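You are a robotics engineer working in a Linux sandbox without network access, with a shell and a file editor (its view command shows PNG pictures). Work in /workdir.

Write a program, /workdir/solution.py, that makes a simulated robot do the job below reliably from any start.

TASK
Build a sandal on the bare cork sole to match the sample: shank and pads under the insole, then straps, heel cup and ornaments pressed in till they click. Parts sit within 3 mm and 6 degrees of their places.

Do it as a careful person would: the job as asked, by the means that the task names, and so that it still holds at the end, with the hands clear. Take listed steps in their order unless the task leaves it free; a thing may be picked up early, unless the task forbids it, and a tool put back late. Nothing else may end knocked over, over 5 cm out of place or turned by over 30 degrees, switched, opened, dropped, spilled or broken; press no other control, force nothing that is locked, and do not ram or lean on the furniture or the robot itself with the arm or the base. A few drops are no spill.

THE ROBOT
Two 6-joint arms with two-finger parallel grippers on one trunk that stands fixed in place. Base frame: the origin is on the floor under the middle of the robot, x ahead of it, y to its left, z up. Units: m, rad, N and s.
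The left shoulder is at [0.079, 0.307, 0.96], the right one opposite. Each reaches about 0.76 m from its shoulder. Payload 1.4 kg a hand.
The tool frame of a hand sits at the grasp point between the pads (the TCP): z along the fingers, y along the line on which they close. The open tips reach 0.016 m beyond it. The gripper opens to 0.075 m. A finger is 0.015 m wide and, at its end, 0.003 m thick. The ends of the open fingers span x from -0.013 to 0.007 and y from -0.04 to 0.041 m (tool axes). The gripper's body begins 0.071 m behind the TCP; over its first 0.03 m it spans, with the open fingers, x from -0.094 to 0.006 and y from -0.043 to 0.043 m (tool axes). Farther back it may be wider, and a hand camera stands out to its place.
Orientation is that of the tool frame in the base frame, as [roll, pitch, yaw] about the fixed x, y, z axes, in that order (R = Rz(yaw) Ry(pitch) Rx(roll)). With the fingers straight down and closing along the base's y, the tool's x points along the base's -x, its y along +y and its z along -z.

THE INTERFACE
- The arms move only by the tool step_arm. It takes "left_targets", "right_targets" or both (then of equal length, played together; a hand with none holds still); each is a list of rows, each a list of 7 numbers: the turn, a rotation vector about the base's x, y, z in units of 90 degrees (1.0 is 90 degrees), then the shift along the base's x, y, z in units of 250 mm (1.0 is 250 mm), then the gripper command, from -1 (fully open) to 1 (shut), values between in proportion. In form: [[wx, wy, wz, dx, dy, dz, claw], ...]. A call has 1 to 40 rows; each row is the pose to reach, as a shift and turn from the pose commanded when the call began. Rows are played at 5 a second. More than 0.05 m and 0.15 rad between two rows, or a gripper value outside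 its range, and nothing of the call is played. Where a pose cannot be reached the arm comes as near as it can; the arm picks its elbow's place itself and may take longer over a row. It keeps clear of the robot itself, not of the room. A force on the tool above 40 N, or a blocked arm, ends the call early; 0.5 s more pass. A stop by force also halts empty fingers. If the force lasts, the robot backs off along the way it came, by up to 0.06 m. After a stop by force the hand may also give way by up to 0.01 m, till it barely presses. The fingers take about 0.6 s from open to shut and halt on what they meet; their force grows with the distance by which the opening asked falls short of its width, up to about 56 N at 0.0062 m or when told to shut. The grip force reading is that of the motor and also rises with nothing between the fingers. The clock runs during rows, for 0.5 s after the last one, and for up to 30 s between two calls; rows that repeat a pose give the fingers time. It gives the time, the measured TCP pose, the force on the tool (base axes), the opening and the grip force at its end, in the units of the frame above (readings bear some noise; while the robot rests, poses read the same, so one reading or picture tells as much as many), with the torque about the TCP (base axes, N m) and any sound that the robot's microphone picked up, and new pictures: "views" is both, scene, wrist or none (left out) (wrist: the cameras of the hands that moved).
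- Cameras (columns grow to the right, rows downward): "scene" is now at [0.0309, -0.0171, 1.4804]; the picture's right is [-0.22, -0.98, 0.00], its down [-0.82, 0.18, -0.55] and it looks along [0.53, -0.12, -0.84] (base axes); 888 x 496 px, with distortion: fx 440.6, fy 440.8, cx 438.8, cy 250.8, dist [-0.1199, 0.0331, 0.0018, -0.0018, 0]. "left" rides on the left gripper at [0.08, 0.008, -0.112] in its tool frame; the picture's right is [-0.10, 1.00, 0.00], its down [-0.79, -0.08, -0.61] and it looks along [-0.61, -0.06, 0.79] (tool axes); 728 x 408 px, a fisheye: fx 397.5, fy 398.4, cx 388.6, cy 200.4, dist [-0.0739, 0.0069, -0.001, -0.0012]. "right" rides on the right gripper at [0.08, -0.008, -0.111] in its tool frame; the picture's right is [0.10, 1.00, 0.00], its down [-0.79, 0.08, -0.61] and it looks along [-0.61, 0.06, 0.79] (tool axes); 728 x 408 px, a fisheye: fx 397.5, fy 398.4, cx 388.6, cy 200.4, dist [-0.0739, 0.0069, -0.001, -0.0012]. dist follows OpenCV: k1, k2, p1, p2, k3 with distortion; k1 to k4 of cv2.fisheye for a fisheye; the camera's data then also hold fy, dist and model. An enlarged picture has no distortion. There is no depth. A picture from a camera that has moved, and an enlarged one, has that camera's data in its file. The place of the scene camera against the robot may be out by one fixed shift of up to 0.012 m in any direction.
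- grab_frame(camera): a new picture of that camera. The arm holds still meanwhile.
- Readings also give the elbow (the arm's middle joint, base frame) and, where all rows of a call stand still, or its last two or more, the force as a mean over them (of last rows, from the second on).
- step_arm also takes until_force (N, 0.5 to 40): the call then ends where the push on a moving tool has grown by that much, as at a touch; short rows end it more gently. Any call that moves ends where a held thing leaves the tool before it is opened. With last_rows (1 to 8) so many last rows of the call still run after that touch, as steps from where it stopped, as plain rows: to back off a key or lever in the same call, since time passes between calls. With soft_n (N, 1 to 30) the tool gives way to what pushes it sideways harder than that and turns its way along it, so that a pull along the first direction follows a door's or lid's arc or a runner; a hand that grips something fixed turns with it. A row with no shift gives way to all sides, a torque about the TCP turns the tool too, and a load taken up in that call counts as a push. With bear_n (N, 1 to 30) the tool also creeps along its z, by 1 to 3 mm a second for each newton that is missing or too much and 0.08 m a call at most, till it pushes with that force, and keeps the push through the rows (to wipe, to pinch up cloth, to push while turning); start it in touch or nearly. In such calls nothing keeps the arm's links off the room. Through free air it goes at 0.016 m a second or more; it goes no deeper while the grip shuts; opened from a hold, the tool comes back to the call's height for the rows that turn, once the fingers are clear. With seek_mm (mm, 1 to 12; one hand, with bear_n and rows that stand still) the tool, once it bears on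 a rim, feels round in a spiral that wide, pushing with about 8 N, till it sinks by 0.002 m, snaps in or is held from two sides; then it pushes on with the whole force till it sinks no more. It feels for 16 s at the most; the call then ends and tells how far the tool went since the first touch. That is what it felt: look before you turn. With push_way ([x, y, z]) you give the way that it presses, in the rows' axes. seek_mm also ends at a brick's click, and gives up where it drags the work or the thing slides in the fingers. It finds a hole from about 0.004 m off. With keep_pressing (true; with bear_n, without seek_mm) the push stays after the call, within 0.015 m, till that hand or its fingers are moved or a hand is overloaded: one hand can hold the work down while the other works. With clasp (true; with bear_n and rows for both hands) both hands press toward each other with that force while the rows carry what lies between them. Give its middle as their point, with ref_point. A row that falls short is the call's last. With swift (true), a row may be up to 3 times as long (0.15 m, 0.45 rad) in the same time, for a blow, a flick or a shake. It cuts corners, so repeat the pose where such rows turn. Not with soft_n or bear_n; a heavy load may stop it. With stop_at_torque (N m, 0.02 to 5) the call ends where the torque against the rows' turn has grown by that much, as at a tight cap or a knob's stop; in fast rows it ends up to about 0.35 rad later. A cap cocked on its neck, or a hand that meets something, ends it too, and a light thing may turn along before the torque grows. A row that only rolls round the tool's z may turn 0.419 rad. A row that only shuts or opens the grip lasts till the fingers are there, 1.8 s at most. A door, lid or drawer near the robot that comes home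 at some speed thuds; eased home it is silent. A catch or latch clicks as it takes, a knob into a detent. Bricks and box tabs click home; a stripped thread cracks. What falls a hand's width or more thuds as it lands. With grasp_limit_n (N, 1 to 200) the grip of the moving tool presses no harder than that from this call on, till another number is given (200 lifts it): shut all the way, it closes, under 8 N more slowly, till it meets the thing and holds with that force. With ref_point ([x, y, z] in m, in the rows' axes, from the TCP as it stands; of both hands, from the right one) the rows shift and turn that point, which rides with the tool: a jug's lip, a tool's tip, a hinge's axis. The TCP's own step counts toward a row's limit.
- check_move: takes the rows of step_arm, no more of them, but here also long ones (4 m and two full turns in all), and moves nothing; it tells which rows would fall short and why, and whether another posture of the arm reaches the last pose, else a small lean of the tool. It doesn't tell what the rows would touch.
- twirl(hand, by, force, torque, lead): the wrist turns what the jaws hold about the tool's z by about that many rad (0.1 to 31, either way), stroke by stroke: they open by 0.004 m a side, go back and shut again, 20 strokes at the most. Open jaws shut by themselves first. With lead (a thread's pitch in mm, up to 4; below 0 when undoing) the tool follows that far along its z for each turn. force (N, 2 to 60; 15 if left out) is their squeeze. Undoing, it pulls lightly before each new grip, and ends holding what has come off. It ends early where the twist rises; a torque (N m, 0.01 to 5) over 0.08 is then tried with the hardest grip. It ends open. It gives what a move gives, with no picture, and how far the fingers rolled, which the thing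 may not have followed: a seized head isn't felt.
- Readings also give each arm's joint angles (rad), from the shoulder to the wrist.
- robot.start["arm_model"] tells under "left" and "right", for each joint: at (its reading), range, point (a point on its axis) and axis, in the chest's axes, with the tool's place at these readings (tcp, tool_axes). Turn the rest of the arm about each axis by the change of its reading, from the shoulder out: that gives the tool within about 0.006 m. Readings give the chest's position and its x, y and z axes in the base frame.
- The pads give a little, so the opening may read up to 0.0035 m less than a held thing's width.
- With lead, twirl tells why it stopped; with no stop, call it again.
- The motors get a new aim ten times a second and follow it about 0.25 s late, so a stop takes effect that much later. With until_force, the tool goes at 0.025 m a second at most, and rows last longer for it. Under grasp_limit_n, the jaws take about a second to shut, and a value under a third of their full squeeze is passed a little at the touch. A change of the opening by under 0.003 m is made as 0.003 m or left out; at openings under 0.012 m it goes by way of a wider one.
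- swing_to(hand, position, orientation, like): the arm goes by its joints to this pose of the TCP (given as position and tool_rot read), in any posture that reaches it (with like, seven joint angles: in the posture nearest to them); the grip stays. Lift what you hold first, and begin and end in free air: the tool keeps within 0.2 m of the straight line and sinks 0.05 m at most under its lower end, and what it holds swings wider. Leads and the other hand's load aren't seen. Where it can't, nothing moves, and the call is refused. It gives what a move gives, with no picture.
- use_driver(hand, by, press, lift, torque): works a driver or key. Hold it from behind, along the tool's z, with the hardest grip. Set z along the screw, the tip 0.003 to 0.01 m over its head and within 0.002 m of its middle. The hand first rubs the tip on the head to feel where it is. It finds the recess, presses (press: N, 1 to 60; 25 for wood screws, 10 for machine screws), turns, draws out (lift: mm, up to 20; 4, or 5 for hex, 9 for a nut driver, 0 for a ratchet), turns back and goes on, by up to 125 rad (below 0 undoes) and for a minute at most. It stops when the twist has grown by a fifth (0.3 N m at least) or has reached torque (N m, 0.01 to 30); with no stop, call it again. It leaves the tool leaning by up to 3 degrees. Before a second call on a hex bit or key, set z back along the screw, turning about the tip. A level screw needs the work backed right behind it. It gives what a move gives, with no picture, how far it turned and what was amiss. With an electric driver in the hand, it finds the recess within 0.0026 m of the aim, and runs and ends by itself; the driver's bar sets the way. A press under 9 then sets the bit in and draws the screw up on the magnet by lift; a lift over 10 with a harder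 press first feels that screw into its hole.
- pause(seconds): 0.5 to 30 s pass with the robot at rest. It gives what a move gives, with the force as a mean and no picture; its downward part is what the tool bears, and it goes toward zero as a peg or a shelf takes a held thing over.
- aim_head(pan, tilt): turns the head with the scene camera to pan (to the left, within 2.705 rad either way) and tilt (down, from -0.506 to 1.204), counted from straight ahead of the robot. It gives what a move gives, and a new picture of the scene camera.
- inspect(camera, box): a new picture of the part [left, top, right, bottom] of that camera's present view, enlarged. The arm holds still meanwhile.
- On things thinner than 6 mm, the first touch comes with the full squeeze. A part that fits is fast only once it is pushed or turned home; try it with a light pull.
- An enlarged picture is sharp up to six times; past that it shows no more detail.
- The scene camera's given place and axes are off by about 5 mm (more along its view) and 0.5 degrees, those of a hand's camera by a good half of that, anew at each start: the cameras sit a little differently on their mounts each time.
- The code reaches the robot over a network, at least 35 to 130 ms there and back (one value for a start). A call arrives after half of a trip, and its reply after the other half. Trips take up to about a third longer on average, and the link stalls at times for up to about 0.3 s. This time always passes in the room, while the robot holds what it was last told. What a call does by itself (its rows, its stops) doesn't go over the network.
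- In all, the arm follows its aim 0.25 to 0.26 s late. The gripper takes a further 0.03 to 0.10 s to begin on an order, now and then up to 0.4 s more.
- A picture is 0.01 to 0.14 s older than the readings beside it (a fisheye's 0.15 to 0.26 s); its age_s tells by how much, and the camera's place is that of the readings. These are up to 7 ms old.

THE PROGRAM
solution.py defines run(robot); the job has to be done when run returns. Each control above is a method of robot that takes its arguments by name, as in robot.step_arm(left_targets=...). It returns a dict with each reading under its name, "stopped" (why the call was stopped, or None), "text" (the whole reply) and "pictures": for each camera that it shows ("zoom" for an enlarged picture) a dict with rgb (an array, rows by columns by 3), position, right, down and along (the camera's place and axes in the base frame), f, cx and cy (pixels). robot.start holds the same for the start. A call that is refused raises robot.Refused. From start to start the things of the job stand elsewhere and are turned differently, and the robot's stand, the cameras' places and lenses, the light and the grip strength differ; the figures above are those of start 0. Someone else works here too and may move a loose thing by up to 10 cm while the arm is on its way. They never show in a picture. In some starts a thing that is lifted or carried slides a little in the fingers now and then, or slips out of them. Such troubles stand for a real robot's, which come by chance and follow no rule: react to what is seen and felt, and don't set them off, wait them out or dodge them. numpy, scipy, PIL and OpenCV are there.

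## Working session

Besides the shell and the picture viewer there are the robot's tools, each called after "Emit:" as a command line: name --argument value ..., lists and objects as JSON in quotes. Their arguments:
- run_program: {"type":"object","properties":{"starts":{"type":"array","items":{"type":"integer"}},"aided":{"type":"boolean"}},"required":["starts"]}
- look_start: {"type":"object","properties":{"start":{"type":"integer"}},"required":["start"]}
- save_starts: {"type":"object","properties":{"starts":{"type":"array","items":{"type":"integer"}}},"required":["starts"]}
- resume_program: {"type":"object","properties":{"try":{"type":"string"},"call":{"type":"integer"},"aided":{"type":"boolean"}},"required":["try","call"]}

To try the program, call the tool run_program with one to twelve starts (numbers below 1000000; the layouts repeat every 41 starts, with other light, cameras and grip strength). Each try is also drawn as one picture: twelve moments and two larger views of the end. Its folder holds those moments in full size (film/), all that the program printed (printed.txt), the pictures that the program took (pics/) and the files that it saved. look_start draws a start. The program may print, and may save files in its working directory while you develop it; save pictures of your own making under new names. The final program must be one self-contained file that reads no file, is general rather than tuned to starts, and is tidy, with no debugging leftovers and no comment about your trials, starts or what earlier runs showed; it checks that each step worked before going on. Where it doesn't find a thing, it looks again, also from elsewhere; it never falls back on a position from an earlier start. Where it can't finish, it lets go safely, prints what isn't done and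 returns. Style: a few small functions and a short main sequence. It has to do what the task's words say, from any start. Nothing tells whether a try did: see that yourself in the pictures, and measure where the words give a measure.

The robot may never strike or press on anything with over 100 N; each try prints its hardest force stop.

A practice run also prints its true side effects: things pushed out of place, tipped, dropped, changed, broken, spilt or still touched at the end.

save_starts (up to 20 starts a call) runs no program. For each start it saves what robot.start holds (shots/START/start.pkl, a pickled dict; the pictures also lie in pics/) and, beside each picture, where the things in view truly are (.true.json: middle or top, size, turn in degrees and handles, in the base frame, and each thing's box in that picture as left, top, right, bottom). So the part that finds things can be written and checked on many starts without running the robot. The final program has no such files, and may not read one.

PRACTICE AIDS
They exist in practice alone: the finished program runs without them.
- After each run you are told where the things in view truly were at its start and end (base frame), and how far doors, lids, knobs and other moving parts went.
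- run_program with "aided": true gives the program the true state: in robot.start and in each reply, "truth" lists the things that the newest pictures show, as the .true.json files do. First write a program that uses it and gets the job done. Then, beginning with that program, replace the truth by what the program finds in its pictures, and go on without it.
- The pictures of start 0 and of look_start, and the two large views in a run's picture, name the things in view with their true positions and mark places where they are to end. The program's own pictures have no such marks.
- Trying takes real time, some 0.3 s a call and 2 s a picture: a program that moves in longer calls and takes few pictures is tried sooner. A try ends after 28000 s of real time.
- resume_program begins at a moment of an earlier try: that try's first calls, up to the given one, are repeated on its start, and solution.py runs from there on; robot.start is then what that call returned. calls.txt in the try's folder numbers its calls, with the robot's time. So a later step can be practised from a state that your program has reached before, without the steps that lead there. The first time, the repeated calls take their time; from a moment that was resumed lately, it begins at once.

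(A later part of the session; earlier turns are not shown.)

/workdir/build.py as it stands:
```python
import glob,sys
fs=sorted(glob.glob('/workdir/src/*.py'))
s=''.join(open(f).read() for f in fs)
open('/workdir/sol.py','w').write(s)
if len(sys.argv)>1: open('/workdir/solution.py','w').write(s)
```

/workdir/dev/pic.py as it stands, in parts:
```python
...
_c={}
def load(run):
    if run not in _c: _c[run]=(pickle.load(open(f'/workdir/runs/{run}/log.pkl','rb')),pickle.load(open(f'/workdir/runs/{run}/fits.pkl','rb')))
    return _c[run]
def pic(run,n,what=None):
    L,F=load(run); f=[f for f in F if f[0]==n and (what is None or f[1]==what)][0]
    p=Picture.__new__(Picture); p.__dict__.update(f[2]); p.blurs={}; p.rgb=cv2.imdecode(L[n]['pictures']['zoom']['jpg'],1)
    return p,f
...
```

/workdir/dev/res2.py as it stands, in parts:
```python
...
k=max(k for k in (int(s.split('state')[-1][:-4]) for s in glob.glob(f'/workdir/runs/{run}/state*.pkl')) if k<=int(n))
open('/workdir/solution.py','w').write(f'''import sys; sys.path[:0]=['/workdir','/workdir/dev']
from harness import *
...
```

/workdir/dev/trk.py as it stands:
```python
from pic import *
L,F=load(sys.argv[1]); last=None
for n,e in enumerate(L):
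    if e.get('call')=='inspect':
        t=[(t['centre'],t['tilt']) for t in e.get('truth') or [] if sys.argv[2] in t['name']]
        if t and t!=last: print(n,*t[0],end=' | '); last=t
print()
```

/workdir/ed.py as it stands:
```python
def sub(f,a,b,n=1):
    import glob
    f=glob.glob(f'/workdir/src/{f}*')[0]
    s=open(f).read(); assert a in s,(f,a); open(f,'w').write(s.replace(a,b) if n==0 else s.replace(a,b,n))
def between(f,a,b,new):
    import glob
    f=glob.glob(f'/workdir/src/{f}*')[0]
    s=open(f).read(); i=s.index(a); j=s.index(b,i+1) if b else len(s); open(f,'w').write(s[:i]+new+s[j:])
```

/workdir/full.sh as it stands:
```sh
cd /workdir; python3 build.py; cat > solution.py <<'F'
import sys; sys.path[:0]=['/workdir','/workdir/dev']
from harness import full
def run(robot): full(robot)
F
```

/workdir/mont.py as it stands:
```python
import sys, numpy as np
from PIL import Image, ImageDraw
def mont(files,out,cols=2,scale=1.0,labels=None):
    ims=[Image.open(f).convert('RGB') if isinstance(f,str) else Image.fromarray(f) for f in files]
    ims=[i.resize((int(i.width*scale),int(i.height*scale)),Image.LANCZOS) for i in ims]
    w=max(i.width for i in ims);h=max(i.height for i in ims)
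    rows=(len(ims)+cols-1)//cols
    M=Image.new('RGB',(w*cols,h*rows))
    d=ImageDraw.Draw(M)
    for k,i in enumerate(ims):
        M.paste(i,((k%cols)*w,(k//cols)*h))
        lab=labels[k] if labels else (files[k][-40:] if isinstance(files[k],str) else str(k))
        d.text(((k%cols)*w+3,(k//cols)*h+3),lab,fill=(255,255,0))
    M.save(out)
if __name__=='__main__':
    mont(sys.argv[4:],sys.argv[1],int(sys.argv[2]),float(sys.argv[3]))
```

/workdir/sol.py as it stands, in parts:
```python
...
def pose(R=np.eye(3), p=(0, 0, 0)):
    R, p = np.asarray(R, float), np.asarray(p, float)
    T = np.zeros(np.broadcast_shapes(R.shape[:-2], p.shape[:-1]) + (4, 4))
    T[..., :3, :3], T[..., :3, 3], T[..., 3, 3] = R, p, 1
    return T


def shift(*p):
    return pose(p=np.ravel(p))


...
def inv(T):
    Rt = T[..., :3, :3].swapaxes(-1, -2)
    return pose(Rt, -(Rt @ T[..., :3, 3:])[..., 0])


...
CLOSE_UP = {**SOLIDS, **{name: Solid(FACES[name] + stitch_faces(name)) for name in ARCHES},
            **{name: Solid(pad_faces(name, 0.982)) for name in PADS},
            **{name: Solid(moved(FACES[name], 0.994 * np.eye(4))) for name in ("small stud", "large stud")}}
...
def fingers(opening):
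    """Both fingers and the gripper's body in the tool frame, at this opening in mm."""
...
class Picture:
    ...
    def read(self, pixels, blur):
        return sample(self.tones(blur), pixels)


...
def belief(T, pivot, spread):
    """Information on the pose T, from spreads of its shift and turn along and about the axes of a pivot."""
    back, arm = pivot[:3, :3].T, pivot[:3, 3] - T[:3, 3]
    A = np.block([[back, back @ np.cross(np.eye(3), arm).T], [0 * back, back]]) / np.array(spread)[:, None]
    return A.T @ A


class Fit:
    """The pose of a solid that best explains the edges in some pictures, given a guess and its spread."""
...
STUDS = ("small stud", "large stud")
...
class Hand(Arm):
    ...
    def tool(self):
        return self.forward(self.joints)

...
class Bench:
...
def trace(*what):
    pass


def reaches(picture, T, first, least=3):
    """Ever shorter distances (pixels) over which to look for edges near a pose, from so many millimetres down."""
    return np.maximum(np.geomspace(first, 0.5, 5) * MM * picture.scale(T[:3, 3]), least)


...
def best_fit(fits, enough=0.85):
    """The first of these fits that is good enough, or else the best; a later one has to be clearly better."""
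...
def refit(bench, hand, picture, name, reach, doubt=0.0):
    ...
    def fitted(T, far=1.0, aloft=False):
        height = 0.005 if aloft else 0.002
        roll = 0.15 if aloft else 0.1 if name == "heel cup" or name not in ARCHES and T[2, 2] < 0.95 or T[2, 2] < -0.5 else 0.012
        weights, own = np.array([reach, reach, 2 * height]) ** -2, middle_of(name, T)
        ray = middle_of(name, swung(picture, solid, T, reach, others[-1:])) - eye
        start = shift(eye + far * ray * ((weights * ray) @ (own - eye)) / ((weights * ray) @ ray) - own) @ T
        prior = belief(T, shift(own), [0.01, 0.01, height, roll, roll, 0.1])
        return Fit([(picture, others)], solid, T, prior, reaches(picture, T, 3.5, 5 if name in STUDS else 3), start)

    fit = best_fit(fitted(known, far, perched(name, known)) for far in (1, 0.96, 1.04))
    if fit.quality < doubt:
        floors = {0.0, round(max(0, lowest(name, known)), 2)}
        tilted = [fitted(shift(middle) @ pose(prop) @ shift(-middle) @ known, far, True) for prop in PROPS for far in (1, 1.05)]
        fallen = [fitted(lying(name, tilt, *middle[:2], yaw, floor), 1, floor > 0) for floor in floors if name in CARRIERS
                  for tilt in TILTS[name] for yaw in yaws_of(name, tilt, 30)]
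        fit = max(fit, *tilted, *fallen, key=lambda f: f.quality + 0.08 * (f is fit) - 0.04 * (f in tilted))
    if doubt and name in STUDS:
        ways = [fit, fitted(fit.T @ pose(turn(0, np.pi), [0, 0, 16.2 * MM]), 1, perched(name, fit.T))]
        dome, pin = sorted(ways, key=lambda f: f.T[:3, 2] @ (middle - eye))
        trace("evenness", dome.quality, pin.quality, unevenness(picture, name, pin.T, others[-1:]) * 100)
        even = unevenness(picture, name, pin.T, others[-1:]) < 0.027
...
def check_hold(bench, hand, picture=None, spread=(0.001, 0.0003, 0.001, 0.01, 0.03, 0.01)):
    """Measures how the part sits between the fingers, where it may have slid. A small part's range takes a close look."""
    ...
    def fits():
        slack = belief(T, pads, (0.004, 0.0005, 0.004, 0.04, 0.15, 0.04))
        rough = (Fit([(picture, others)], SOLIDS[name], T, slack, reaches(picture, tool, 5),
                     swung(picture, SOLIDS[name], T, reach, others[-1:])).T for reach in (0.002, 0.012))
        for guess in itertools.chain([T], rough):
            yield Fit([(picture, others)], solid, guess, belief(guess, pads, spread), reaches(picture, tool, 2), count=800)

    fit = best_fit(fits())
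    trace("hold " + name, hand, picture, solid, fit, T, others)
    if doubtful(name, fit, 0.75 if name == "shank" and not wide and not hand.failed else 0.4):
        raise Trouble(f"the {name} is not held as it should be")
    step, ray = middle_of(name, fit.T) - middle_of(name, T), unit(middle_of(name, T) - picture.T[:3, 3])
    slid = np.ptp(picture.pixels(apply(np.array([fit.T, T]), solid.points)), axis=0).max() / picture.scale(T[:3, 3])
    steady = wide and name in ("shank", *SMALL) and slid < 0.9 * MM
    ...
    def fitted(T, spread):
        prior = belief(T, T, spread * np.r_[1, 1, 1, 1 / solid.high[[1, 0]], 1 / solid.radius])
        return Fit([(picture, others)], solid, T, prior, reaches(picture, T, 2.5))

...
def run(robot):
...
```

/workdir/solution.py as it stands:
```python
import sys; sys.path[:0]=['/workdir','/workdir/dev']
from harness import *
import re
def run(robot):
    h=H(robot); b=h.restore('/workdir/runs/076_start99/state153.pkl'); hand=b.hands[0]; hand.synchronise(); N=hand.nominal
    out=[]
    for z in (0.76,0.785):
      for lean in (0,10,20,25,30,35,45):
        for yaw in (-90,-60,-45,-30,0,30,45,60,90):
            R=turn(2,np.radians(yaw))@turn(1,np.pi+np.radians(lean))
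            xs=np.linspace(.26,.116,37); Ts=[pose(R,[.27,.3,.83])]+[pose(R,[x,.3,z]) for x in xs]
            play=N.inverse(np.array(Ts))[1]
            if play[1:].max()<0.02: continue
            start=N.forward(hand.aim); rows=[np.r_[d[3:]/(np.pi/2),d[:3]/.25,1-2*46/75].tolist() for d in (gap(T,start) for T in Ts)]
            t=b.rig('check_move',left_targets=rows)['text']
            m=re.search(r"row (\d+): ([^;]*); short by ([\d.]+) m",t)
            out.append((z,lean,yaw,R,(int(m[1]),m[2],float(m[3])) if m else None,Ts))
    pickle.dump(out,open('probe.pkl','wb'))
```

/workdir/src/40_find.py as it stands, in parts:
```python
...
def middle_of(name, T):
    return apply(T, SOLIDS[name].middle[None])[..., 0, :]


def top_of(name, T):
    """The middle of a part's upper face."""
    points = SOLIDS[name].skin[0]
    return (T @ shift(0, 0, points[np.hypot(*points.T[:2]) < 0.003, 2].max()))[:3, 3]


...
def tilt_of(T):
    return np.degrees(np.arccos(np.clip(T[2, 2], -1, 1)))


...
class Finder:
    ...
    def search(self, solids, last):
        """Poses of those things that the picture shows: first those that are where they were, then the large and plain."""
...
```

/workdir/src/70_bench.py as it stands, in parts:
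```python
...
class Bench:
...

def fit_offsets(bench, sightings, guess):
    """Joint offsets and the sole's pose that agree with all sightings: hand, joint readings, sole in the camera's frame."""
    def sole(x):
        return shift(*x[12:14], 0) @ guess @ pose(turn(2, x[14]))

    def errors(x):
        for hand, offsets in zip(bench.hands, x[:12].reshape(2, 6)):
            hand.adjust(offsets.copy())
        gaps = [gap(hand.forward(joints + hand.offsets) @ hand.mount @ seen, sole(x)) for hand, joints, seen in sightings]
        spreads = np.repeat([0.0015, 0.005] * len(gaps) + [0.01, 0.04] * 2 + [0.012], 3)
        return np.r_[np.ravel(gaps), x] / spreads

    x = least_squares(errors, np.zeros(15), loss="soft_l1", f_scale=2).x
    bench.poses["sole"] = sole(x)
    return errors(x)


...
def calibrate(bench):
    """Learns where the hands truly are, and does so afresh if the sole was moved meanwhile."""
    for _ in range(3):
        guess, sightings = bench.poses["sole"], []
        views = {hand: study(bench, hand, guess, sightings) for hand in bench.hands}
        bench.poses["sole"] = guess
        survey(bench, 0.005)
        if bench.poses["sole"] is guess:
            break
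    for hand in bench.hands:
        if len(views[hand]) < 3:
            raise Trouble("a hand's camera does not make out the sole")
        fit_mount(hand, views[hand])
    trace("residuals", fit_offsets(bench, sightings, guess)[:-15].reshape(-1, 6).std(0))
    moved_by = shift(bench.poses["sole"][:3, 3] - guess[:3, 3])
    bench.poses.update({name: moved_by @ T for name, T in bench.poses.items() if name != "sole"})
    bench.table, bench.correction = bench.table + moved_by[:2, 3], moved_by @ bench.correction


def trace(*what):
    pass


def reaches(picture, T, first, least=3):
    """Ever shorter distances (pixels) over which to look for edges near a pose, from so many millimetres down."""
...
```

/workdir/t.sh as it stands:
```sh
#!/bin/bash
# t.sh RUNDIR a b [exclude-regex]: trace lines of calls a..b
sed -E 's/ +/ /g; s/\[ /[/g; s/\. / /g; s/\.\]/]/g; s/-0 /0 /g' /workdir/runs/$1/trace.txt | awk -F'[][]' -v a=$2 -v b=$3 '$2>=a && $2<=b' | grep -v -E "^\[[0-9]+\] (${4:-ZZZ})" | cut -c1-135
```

```bash
cd /workdir && python3 - <<'E'
from ed import *
sub('70',"for far in (1, 0.96, 1.04))","for far in (1, 0.96, 1.04, 0.92, 1.08))")
E
python3 build.py; ./t.sh 076_start88 362 400 "sole|aim" | grep -E "heel cup|grasp|put|TROU" | head -24; (cd dev; python3 trk.py 076_start88 "heel cup"); ./t.sh 075_start94 378 400 | grep -E "heel cup|grasp|put|TROU" | head; (cd dev; python3 trk.py 075_start94 "heel cup"); ./t.sh 076_start100 540 590 "sole|carrier" | head -40
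```

```text
[369] heel cup l q 0.97 n 447 [-0.7 1.4 -1.1 0 0.3 -0.6]
[371] heel cup l q 0.90 n 451 [-0.7 0 0.3 0.1 -0.4 -0.1]
[372] at grasp [0.7 -0.8 0.1 -2.7 -0.2 -1.4]
[373] gripped heel cup 2.7 68.13250205314193 31.9
[373] TROUBLE the fingers missed the heel cup
[382] scan [35.1 23.4 74 ] {'heel cup': array([377., 258., 761])}
[384] heel cup l q 0.94 n 445 [4.1 0.4 -1.9 0 0.6 0.2]
[386] heel cup l q 0.86 n 440 [-0.5 0.3 1.8 0 -0.5 0.1]
[387] at grasp [0.4 1 0.2 3.9 -1.6 0.8]
[388] gripped heel cup 67.0 68.16774303298914 26.3
[390] hold heel cup l q 0.88 n 686 [-0.5 0 0.3 0.1 -0.1 0.1]
[392] hold heel cup l q 0.89 n 690 [0 0 -0.1 0.1 -0.1 0.2]
[393] put down [2.2 -2 2.1 -9.1 -9 3.8]
[400] heel cup r q 0.96 n 450 [-6.2 6.3 -3.7 -0.8 0.7 0.6]
6 [0.381, 0.234, 0.763] 90 | 382 [0.38, 0.259, 0.763] 90 | 390 [0.379, 0.261, 0.79] 90 | 392 [0.388, -0.073, 0.78] 91 | 400 [0.389, -0.075, 0.763] 90 | 407 [0.388, -0.075, 0.788] 90 | 410 [0.377, 0.118, 0.788] 1 | 418 [0.381, 0.123, 0.769] 0 | 427 [0.383, 0.124, 0.793] 0 | 429 [0.478, 0.376, 0.816] 0 | 431 [0.48, 0.376, 0.807] 1 | 435 [0.478, 0.375, 0.807] 1 | 439 [0.48, 0.376, 0.806] 1 | 441 [0.479, 0.375, 0.806] 1 | 444 [0.477, 0.375, 0.795] 1 | 456 [0.477, 0.375, 0.793] 0 | 
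[383] heel cup r q 0.90 n 444 [4.7 1.8 -2.2 -0.8 0.4 0.6]
[385] heel cup r q 0.82 n 452 [-0.5 0.6 0.3 0.4 -0.3 -0.2]
[386] at grasp [-1.3 -0.6 -4.1 -0.3 11.9 -0.8]
[387] at grasp [2.5 -0.5 0.9 0.1 -12.9 0.4]
[388] at grasp [2 0.8 3.1 0.4 -5.7 1.4]
[389] at grasp [-1.4 0.6 -0.1 -0.3 2.7 1.4]
[390] gripped heel cup 3.0 68.13250205314193 31.1
[390] TROUBLE the fingers missed the heel cup
[400] scan [53.6 -29.7 74 ] {'heel cup': array([533., -261., 760])}
7 [0.551, -0.277, 0.763] 90 | 400 [0.532, -0.261, 0.763] 90 | 410 [0.532, -0.26, 0.79] 90 | 412 [0.388, -0.355, 0.787] 89 | 418 [0.385, -0.354, 0.763] 90 | 425 [0.386, -0.353, 0.79] 90 | 427 [0.39, -0.293, 0.788] 0 | 433 [0.388, -0.295, 0.769] 0 | 441 [0.387, -0.296, 0.794] 0 | 443 [0.491, -0.142, 0.821] 0 | 445 [0.493, -0.14, 0.808] 1 | 447 [0.491, -0.143, 0.803] 2 | 449 [0.493, -0.144, 0.805] 3 | 451 [0.492, -0.144, 0.805] 4 | 453 [0.493, -0.144, 0.804] 4 | 456 [0.491, -0.144, 0.796] 5 | 467 [0.491, -0.143, 0.795] 0 | 505 [0.49, -0.144, 0.822] 1 | 507 [0.49, -0.143, 0.817] 0 | 509 [0.494, -0.146, 0.807] 1 | 511 [0.492, -0.144, 0.804] 2 | 513 [0.493, -0.142, 0.808] 1 | 516 [0.491, -0.143, 0.795] 1 | 527 [0.491, -0.143, 0.793] 0 | 660 [0.492, -0.143, 0.793] 0 | 
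[540] felt small stud [2.7 -0.4 2.6] [-2.0, 0.0, 2.7]
[543] at grasp [-0.1 -0.2 -1.6 0.7 1.4 -1.1]
[544] at grasp [-2.7 -0.3 -1.4 -4.9 10.7 0.8]
[545] at grasp [0.6 0.3 -0.9 0.2 -6.5 -0.1]
[546] at grasp [-1.6 -1.4 -0.7 -1.4 6.1 -1.8]
[547] gripped small stud 13.299999999999999 14.00000013051193 29.7
[549] hold small stud r q 0.75 n 548 [2.2 2.4 -2.3 -1 -1.8 0.1]
[551] hold small stud r q 0.74 n 554 [1.4 0.1 -0.7 -0.1 -5.7 -0.3]
[551] aim [-1.1 3.8 -8.9 -0.2 0.4 0.2] miss 6.2 tilt 1.0 TRUE [-0.6 -4.8 11.8] yaw -52.0 tilt 14
[553] hold small stud r q 0.68 n 542 [0.1 -0.4 0.5 -0.8 -4.5 -0.3]
[553] aim [-1.3 -1.6 -3.1 -0.3 0.5 0 ] miss 0.9 tilt 0.2 TRUE [0.4 1.2 5.8] yaw -52.0 tilt 14
[555] hold small stud r q 0.68 n 544 [0 0.4 0.1 0.1 -0.7 0 ]
[555] aim [0.6 1 -3.4 0.4 0.2 0 ] miss 2.6 tilt 0.3 TRUE [-1.6 -1.8 5.8] yaw -52.0 tilt 15
[557] hold small stud r q 0.69 n 545 [0.7 -0.5 0.1 -1.3 -5.3 -0.1]
[557] aim [-0.9 -0.2 -3.4 -0.1 0.4 -0.2] miss 0.6 tilt 0.1 TRUE [-0.6 0.2 5.8] yaw -52.0 tilt 14
[558] landed [-1.5 -1.2 -2.8 -0.5 0.4 0.3]
[560] down [-1.4 -0.9 -3.3 -0.4 0.3 0.3] TRUE [-2.6 -0.8 -0.2] yaw -52.0 tilt 15
[564] home 0.03479125248508947
[564] part small stud r q 0.03 n 374 [-0.1 0.1 0 -0.9 -1.1 0.1]
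[564] TROUBLE the small stud is not at its place
[567] scan [37.1 -6.3 74 ] {'small stud': array([359., -67., 801])}
[569] evenness 0.9488799540493967 0.943142144638404 12.935909433814844
[569] small stud r q 0.95 n 346 [-0.4 1 -1.7 -3.2 -0.4 0.1]
[569] sample r q 0.83 n 138 [-1.1 -0.3 -0.4 0.1 0.4 -0.1]
[571] evenness 0.9262948207171315 0.9151463725074247 9.500022302269272
[571] small stud r q 0.93 n 370 [5 -2.3 8 39.1 -52.8 -83.1]
[573] evenness 0.9810097267253359 0.9816118935837246 7.964366269619216
[573] small stud r q 0.98 n 404 [1 -0.4 -3.7 1.7 11.5 2.5]
[575] evenness 0.9944186046511628 0.9623477297895903 8.360263703170563
[575] small stud r q 0.99 n 395 [-1.2 0.8 0.6 -1.6 1.8 -1.5]
[577] evenness 0.9916007905138339 0.9739423666462294 8.466313710500106
[577] small stud r q 0.99 n 386 [-0.7 0.2 1.3 0.8 -0.2 0.6]
[578] at grasp [1.8 1.5 0.6 4.1 -7.4 2.6]
[579] at grasp [-1.7 -2.1 -1.6 -2.4 7.6 -0.1]
[580] at grasp [0.5 0.8 0.9 2.4 1 -1.2]
[581] gripped small stud 13.0 14.00000013051193 26.4
[583] hold small stud r q 0.98 n 592 [0.9 0.6 2 1.3 -6.6 2.3]
[585] hold small stud r q 0.98 n 597 [-0.2 0.5 0 1.8 1.1 0 ]
[585] aim [-4.4 0.6 -10 0.2 1.3 -0.7] miss 2.0 tilt 0.4 TRUE [4.4 -0.8 10.8] yaw 26.0 tilt 5
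[587] hold small stud r q 0.99 n 597 [-0.1 0.2 0.1 1.8 1.1 -0.1]
```

```bash
cd /workdir && python3 mont.py v/m.png 4 0.45 runs/076_start100/f0549_hold_small_stud.jpg runs/076_start100/f0553_hold_small_stud.jpg runs/076_start100/f0583_hold_small_stud.jpg runs/076_start100/f0569_small_stud.jpg; grep -h -E "hold (small|large) stud" runs/07[56]*/trace.txt | awk '{print $3,$7}' | sort | awk '{k=$1" "substr($2,1,3); c[k]++} END{for(k in c) print k,c[k]}' | sort; grep -h -E "aim.*tilt" runs/076_start100/trace.txt | wc -l; python3 - <<'E'
import glob,re
for f in sorted(glob.glob('/workdir/runs/07[56]*/trace.txt')+glob.glob('/workdir/runs/063*/trace.txt')):
    cur=None; out=[]
    for l in open(f):
        if 'gripped' in l: cur=l.split('gripped ')[1][:10]
        if 'hold' in l: q=re.search(r'q ([\d.]+)',l)[1]
        if '] down' in l and 'stud' in cur and 'TRUE' in l: out.append(cur[0]+l.split('tilt')[-1].strip()+'/'+q)
    print(f[14:26],*out,end=' | ')
E
```

```text
large 0.4 1
large 0.6 7
large 0.7 5
large 0.8 28
large 0.9 39
small 0.5 1
small 0.6 5
small 0.7 9
small 0.8 21
small 0.9 55
small 1.0 6
52
063_start41/ s1/0.81 l2/0.89 | 063_start45/ s1/0.90 l3/0.82 | 063_start48/ | 063_start50/ | 063_start54/ | 063_start58/ | 063_start61/ s3/0.78 l3/0.81 | 063_start68/ | 075_start85/ s5/0.92 s3/0.96 l2/0.91 | 075_start87/ s4/0.82 l1/0.96 | 075_start88/ | 075_start92/ s20/0.80 s2/0.94 s2/0.86 l1/0.92 | 075_start93/ s2/0.93 l3/0.60 l179/0.82 l3/0.93 | 075_start94/ s1/0.93 s10/1.00 l2/0.91 | 075_start95/ s3/0.90 l1/0.93 | 075_start96/ s3/0.93 l2/0.75 | 076_start100 s15/0.69 s4/0.99 s4/0.98 l2/0.92 | 076_start101 s2/0.80 l1/0.65 | 076_start102 s2/0.86 l1/0.87 | 076_start103 s3/0.88 l8/0.86 | 076_start88/ s4/0.94 l3/0.93 | 076_start97/ s3/0.75 l7/0.79 | 076_start98/ s7/0.69 l8/0.80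 l7/0.80 | 076_start99/ | 
```

View /workdir/v/m.png

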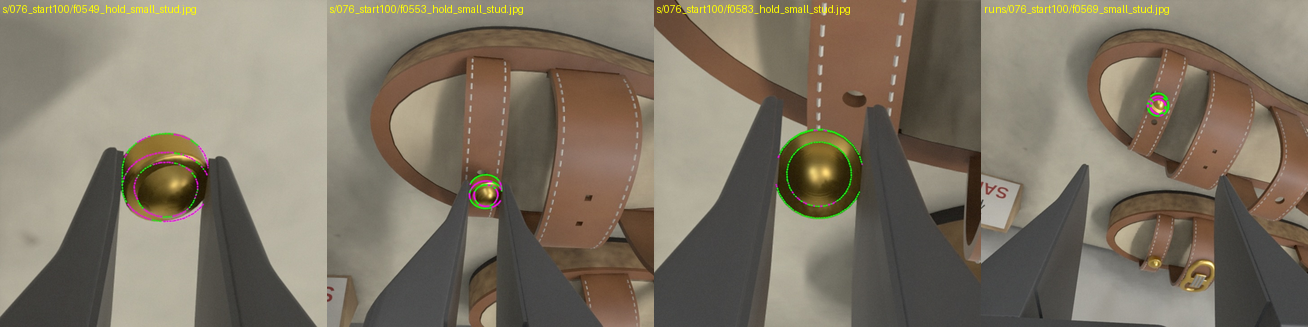

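```bash
cd /workdir && cat > dev/tstudhold.py <<'E'
from pic import *
import pic as P, os
from multiprocessing import Pool
def one(run):
    L,F=load(run); out=[]; prev=None
    for f in F:
        n,what=f[:2]
        if what.startswith('hold') and 'stud' in what and (prev is None or not prev[1].startswith('hold') and 'stud' in prev[1]):
            name=what[5:]; p,_=pic(run,n,what); T,tool,width=f[4:7]
            tr=[t for t in L[n].get('truth') or [] if t['name'].startswith(name[:5]) and 'stud' in t['name']]
            if tr:
                others=[(fingers(round(width,1)),tool)]; pads=tool@shift(0,0,.012); solid=CLOSE_UP[name]; sp=(0.001,0.0005,0.001,.04,.04,.04)
                fits=[]
                for a in (0,-.2,.2,-.4,.4):
                    m=middle_of(name,T); G=shift(m)@pose(Rotation.from_rotvec(a*tool[:3,1]).as_matrix())@shift(-m)@T
                    G=Fit([(p,others)],solid,G,belief(G,shift(m),[.003]*3+[.02]*3),reaches(p,tool,3)).T
                    fits.append(Fit([(p,others)],solid,G,belief(G,pads,(0.002,0.0005,0.002,.04,.08,.04)),reaches(p,tool,2),count=800))
                tr_t=tr[0]['tilt']; e=lambda T:round(tilt_of(T)-tr_t)
                old=Fit([(p,others)],solid,f[3],[1e-5]*6,(3,),count=800).quality
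                out.append(f"{run[1:3]}_{run[9:]}:{n} {name[0]} true {tr_t:3.0f} old {e(f[3]):3} {old:.2f} | "+' '.join(f"{e(x.T):3} {x.quality:.2f}" for x in fits))
        prev=f if what.startswith('hold') or 'stud' in what and what.split()[0] in('small','large') else prev
    P._c.clear(); return out
if __name__=='__main__':
    runs=[os.path.basename(r) for p in sys.argv[1:] for r in sorted(glob.glob(f'/workdir/runs/{p}*')) if os.path.exists(r+'/fits.pkl')]
    with Pool(2) as pool:
        for out in pool.imap(one,runs):
            for o in out: print(o,flush=True)
E
cd dev; python3 tstudhold.py 075 076
```

```text
75_85:463 s true   7 old   0 0.66 |   1 0.94   1 0.94   0 0.85   1 0.63   4 0.50
75_85:492 s true  48 old   3 0.63 |   2 0.99   8 0.99   0 0.99  28 0.91 -22 0.94
75_85:589 l true   2 old   0 0.74 |   0 0.92   1 0.93   0 0.92  13 0.34  16 0.32
75_87:503 s true   1 old   2 0.80 |   2 0.98   1 0.99   3 0.98  14 0.81  13 0.58
75_87:573 l true   1 old   2 0.73 |   2 0.85   6 0.43   7 0.52   7 0.41  18 0.29
75_92:447 s true  21 old -15 0.34 | -17 0.89  -9 0.90 -14 0.62   9 0.85   4 0.61
75_92:473 s true  43 old  -1 0.79 |  -1 0.93  -1 0.93   2 0.83 -11 0.51   4 0.79
75_92:502 s true 180 old  -1 0.98 |  -1 0.99  -4 0.98  -1 0.99 -23 0.90 -23 0.91
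75_92:524 s true  90 old   1 0.80 |   1 0.96   0 0.97   1 0.96   1 0.96   9 0.67
75_92:544 s true  44 old   3 0.65 |   1 0.90  -1 0.96   4 0.87  -1 0.95   4 0.86
75_92:613 l true   3 old  -1 0.72 |  -1 0.92  -1 0.92  -1 0.91  12 0.38  11 0.41
75_93:543 s true  14 old  -3 0.69 |  -9 0.87  -6 0.85  -4 0.56   2 0.76   4 0.53
75_93:623 l true   2 old   0 0.42 |   0 0.46   5 0.42  -1 0.51  21 0.09  22 0.28
75_93:651 l true 178 old -176 0.73 | -176 0.85 -176 0.84 -168 0.49 -153 0.34 -163 0.35
75_93:712 l true  32 old  -1 0.52 |  -2 0.63  -8 0.44  -2 0.63  -6 0.47  11 0.45
75_93:734 l true  32 old  -1 0.51 |  -2 0.69  -7 0.44   7 0.39 -25 0.16  14 0.33
75_94:540 s true   5 old  -1 0.70 |   0 0.97   0 0.95  -1 0.91   3 0.61  20 0.32
75_94:570 s true  54 old   2 0.56 |   5 0.87  17 0.89 -10 0.99  23 0.93 -15 0.99
75_94:650 l true   1 old   1 0.70 |   1 0.90   1 0.80   1 0.89   9 0.41  15 0.35
75_95:504 s true   1 old   2 0.79 |   2 0.98   0 0.91   3 0.98  11 0.81   3 0.98
75_95:588 l true   1 old   1 0.79 |   1 0.91   1 0.90   6 0.54  15 0.42  18 0.35
75_96:423 s true   2 old   0 0.86 |   1 0.97   0 0.97   1 0.97  23 0.84  15 0.51
75_96:503 l true   1 old   0 0.75 |   0 0.94  -1 0.94   1 0.95  23 0.70  10 0.54
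76_100:549 s true  16 old -14 0.42 | -14 0.70 -10 0.76  -3 0.68  14 0.70   4 0.62
76_100:583 s true  53 old  -3 0.96 |  -3 0.98   0 0.99 -25 0.95   4 0.99 -25 0.95
76_100:667 l true   0 old   1 0.84 |   1 0.93   1 0.94   1 0.94  14 0.28  20 0.34
76_101:426 s true   1 old   0 0.92 |   0 0.97  -1 0.97   2 0.97  28 0.89  20 0.51
76_101:529 l true   0 old   1 0.78 |   1 0.86   1 0.86   3 0.82  14 0.57  16 0.41
76_102:382 s true   0 old   2 0.75 |   1 0.92   2 0.93   2 0.88   2 0.94   4 0.81
76_102:460 l true   0 old   2 0.55 |   1 0.82   2 0.80  10 0.31  15 0.33  23 0.32
76_103:441 s true   1 old   2 0.94 |   3 0.99   0 0.98   3 0.99  27 0.88  19 0.49
76_103:515 l true   0 old   2 0.74 |   2 0.91   1 0.92   3 0.90  23 0.74  22 0.50
76_88:468 s true   2 old   0 0.73 |   0 0.95   0 0.94   0 0.93   5 0.63   0 0.93
76_88:490 s true  45 old   2 0.71 |   0 1.00  10 0.99 -10 0.93  13 0.98 -21 0.95
76_88:572 l true   1 old   1 0.76 |   1 0.86   2 0.85   5 0.58  12 0.30  19 0.41
76_97:458 s true   2 old   2 0.92 |   2 0.98  -1 0.93   2 0.98  21 0.75  15 0.56
76_97:528 l true   0 old   1 0.85 |   1 0.94   8 0.88   2 0.93  18 0.90  11 0.49
76_98:440 s true  10 old  -1 0.74 |  -1 0.93  -1 0.94   0 0.96   8 0.40   1 0.78
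76_98:517 l true   1 old   1 0.83 |   1 0.94   8 0.81   2 0.94  16 0.81   9 0.49
```

```bash
cd /workdir && python3 - <<'E'
s=open('dev/tstudhold.py').read()
s=s.replace("for a in (0,-.2,.2,-.4,.4):","for a in ((0,0),(.25,0),(-.25,0),(.2,.2),(.2,-.2),(-.2,.2),(-.2,-.2)):").replace("a*tool[:3,1]","tool[:3,:2]@a").replace("(0.002,0.0005,0.002,.04,.08,.04)","(0.002,0.001,0.002,.1,.1,.1)").replace("belief(G,pads,","belief(G,pose(tool[:3,:3],m),").replace("            if tr:","            if tr and tr[0]['tilt']<30 and 'small' in name:")
open('dev/tstudhold2.py','w').write(s)
E
cd dev; python3 tstudhold2.py 075 076; grep -n -A14 "^def stud" ../src/20_models.py | head -30; grep -n "CLOSE_UP" ../src/20_models.py; grep -n -A8 "^def belief" ../src/*.py
```

```text
75_85:463 s true   7 old   0 0.66 |   1 0.94   1 0.94   0 0.88   1 0.94   1 0.95   1 0.94   1 0.94
75_87:503 s true   1 old   2 0.80 |   2 0.98   3 0.98   2 0.98   3 0.97   2 0.98  13 0.58  -1 0.96
75_92:447 s true  21 old -15 0.34 | -13 0.89  -4 0.68  -1 0.96  -3 0.56   4 0.87   0 0.98  -2 0.96
75_93:543 s true  14 old  -3 0.69 |   0 0.98  -9 0.82   2 0.97  -9 0.60  -7 0.82   1 0.98  -1 0.96
75_94:540 s true   5 old  -1 0.70 |   0 0.95   0 0.95   0 0.95   0 0.94   0 0.95   0 0.95   0 0.96
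75_95:504 s true   1 old   2 0.79 |   2 0.98   3 0.98   2 0.98   3 0.98   1 0.92   3 0.98  -1 0.93
75_96:423 s true   2 old   0 0.86 |   1 0.97   1 0.96   0 0.97   1 0.96   1 0.97   1 0.96   0 0.95
76_100:549 s true  16 old -14 0.42 |  -1 0.97   1 0.98  -7 0.55   1 0.97   1 0.98  -5 0.47  -8 0.74
76_101:426 s true   1 old   0 0.92 |   0 0.98   0 0.97   1 0.96   3 0.97   1 0.95   2 0.97   0 0.96
76_102:382 s true   0 old   2 0.75 |   1 0.95   2 0.94   0 0.95   4 0.79   2 0.93   2 0.87   1 0.92
76_103:441 s true   1 old   2 0.94 |   3 0.99   3 0.99   2 0.99   3 0.98   2 0.98   2 0.99   1 0.99
76_88:468 s true   2 old   0 0.73 |   0 0.96   1 0.92   0 0.93   1 0.92   0 0.95   0 0.92   0 0.95
76_97:458 s true   2 old   2 0.92 |   2 0.98   3 0.98   2 0.98   3 0.98   2 0.97   2 0.98  -1 0.93
76_98:440 s true  10 old  -1 0.74 |  -1 0.94  -9 0.68   0 0.95   1 0.96  -8 0.65   1 0.93  -1 0.94
110:def stud_faces(radius, dome, pin, material, wall):
111-    cap = [(dome * np.cos(a), 10.66 + 4 * np.sin(a)) for a in np.radians([0, 25, 50, 72])]
112-    body = lathe([(radius, STUD_PIN), (radius, 10.65)] + cap, material)
113-    return ([(wall, loops) for _, loops in body[:24]] + body[24:]
114-            + lathe([(pin - 1.05, 0), (pin, 1.7), (pin, STUD_PIN - 0.001)], wall, 12))
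115-
116-
117-def buckle_faces():
118-    half = mirrored([(25.4, 0), (24.5, 5.4), (21.6, 8.55), (16.0, 11.0), (9.6, 12.0), (0, 10.85)])
119-    line, section = curve(np.r_[half, -half[1:]], 41)[:-1], mirrored([(2.26, 0), (2.43, 0.75), (2.1, 2.2), (1.2, 3.2), (0, 3.5)])
120-
121-    def swept(profile):
122-        plan = line[:, None] + profile[:, :1] * loop_normals(line)[:, None]
123-        rings = np.dstack([plan, 3.8 + profile[:, 1] - 4.1 * (plan[..., 0] / 25) ** 2])
124-        return loft(np.r_[rings, rings[:1]], GOLD, False)
178:CLOSE_UP = {**SOLIDS, **{name: Solid(FACES[name] + stitch_faces(name)) for name in ARCHES},
../src/30_vision.py:156:def belief(T, pivot, spread):
../src/30_vision.py-157-    """Information on the pose T, from spreads of its shift and turn along and about the axes of a pivot."""
../src/30_vision.py-158-    back, arm = pivot[:3, :3].T, pivot[:3, 3] - T[:3, 3]
../src/30_vision.py-159-    A = np.block([[back, back @ np.cross(np.eye(3), arm).T], [0 * back, back]]) / np.array(spread)[:, None]
../src/30_vision.py-160-    return A.T @ A
../src/30_vision.py-161-
../src/30_vision.py-162-
../src/30_vision.py-163-class Fit:
../src/30_vision.py-164-    """The pose of a solid that best explains the edges in some pictures, given a guess and its spread."""
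```

```bash
cd /workdir && python3 - <<'E'
from ed import *
sub('40','''def top_of(name, T):''','''def turned(name, T, R):
    """The pose of a thing after a turn about its middle."""
    return shift(middle_of(name, T)) @ pose(R) @ shift(-middle_of(name, T)) @ T


def top_of(name, T):''')
sub('70',"fitted(shift(middle) @ pose(prop) @ shift(-middle) @ known, far, True)","fitted(turned(name, known, prop), far, True)")
sub('80',"""reaches(picture, tool, 2), count=800)

    fit = best_fit(fits())
""","""reaches(picture, tool, 2), count=800)
        for lean in (0, -0.25, 0.25) if name in STUDS and not wide else ():
            guess = turned(name, T, Rotation.from_rotvec(lean * tool[:3, 0]).as_matrix())
            slack = belief(guess, pose(tool[:3, :3], middle_of(name, T)), (0.002, 0.001, 0.002, 0.1, 0.1, 0.1))
            yield Fit([(picture, others)], solid, guess, slack, np.r_[reaches(picture, tool, 3)[:2], reaches(picture, tool, 2)], count=800)

    fit = best_fit(fits(), 0.93 if name in STUDS and not wide else 0.85)
""")
s=open('dev/tstudhold.py').read()
a=s.index("                others=[("); b=s.index("        prev=f")
s=s[:a]+'''                import sol, types
                got=[]; sol.trace=lambda w,h,p,s,fit,*a: got.append(fit)
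                hand=types.SimpleNamespace(held=name,tool=tool,hold=inv(tool)@T,look=lambda pts:p,grasp=types.SimpleNamespace(final=True),failed=[])
                bench=types.SimpleNamespace(in_view=lambda *a:[(fingers(round(width,1)),tool)])
                try: sol.check_hold(bench,hand,spread=(0.001,0.0005,0.001,.04,.04,.04))
                except Trouble: pass
                tr_t=tr[0]['tilt']; e=lambda T:round(tilt_of(T)-tr_t)
                if e(f[3])!=e(got[0].T) or abs(e(f[3]))>3: out.append(f"{run[1:3]}_{run[9:]}:{n} {name[0]} true {tr_t:3.0f} old {e(f[3]):3} new {e(got[0].T)} {got[0].quality:.2f}")
'''+s[b:]
open('dev/tstudhold3.py','w').write(s)
E
python3 build.py; cd dev; python3 tstudhold3.py 063 075 076
```

```text
63_45:693 l true  32 old  -4 new 0 0.92
63_61:522 l true   7 old   1 new 0 0.67
75_85:463 s true   7 old   0 new 1 0.94
75_85:492 s true  48 old   3 new 2 0.99
75_92:447 s true  21 old -15 new -2 0.96
75_92:524 s true  90 old   1 new 0 0.97
75_92:544 s true  44 old   3 new 2 0.91
75_93:651 l true 178 old -176 new -176 0.84
75_94:570 s true  54 old   2 new -10 0.99
76_100:549 s true  16 old -14 new 1 0.98
76_100:583 s true  53 old  -3 new -4 0.98
76_102:382 s true   0 old   2 new 1 0.94
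```

```bash
cd /workdir && python3 - <<'E'
from ed import *
sub('70','''    trace("residuals", fit_offsets(bench, sightings, guess)[:-15].reshape(-1, 6).std(0))
''','''    fit_offsets(bench, sightings, guess)
''')
sub('70','''    return errors(x)
''','''    errors(x)
''')
E
cat > final.py <<'E'
import glob,re,ast,sys
s=''.join(open(f).read() for f in sorted(glob.glob('/workdir/src/*.py')))
s=s.replace('def trace(*what):\n    pass\n\n\n','')
s=re.sub(r'(?m)^ *trace\(.*\)\n','',s)
assert 'trace' not in s; ast.parse(s)
open(sys.argv[1] if len(sys.argv)>1 else '/workdir/solution.py','w').write(s); print(len(s.split('\n')),'lines')
E
python3 final.py v/final_test.py; grep -n "errors(x)" -B3 src/70_bench.py | tail -8; ./full.sh
```

```text
2169 lines
126-        return shift(*x[12:14], 0) @ guess @ pose(turn(2, x[14]))
127-
128:    def errors(x):
--
134-
135-    x = least_squares(errors, np.zeros(15), loss="soft_l1", f_scale=2).x
136-    bench.poses["sole"] = sole(x)
137:    errors(x)
```

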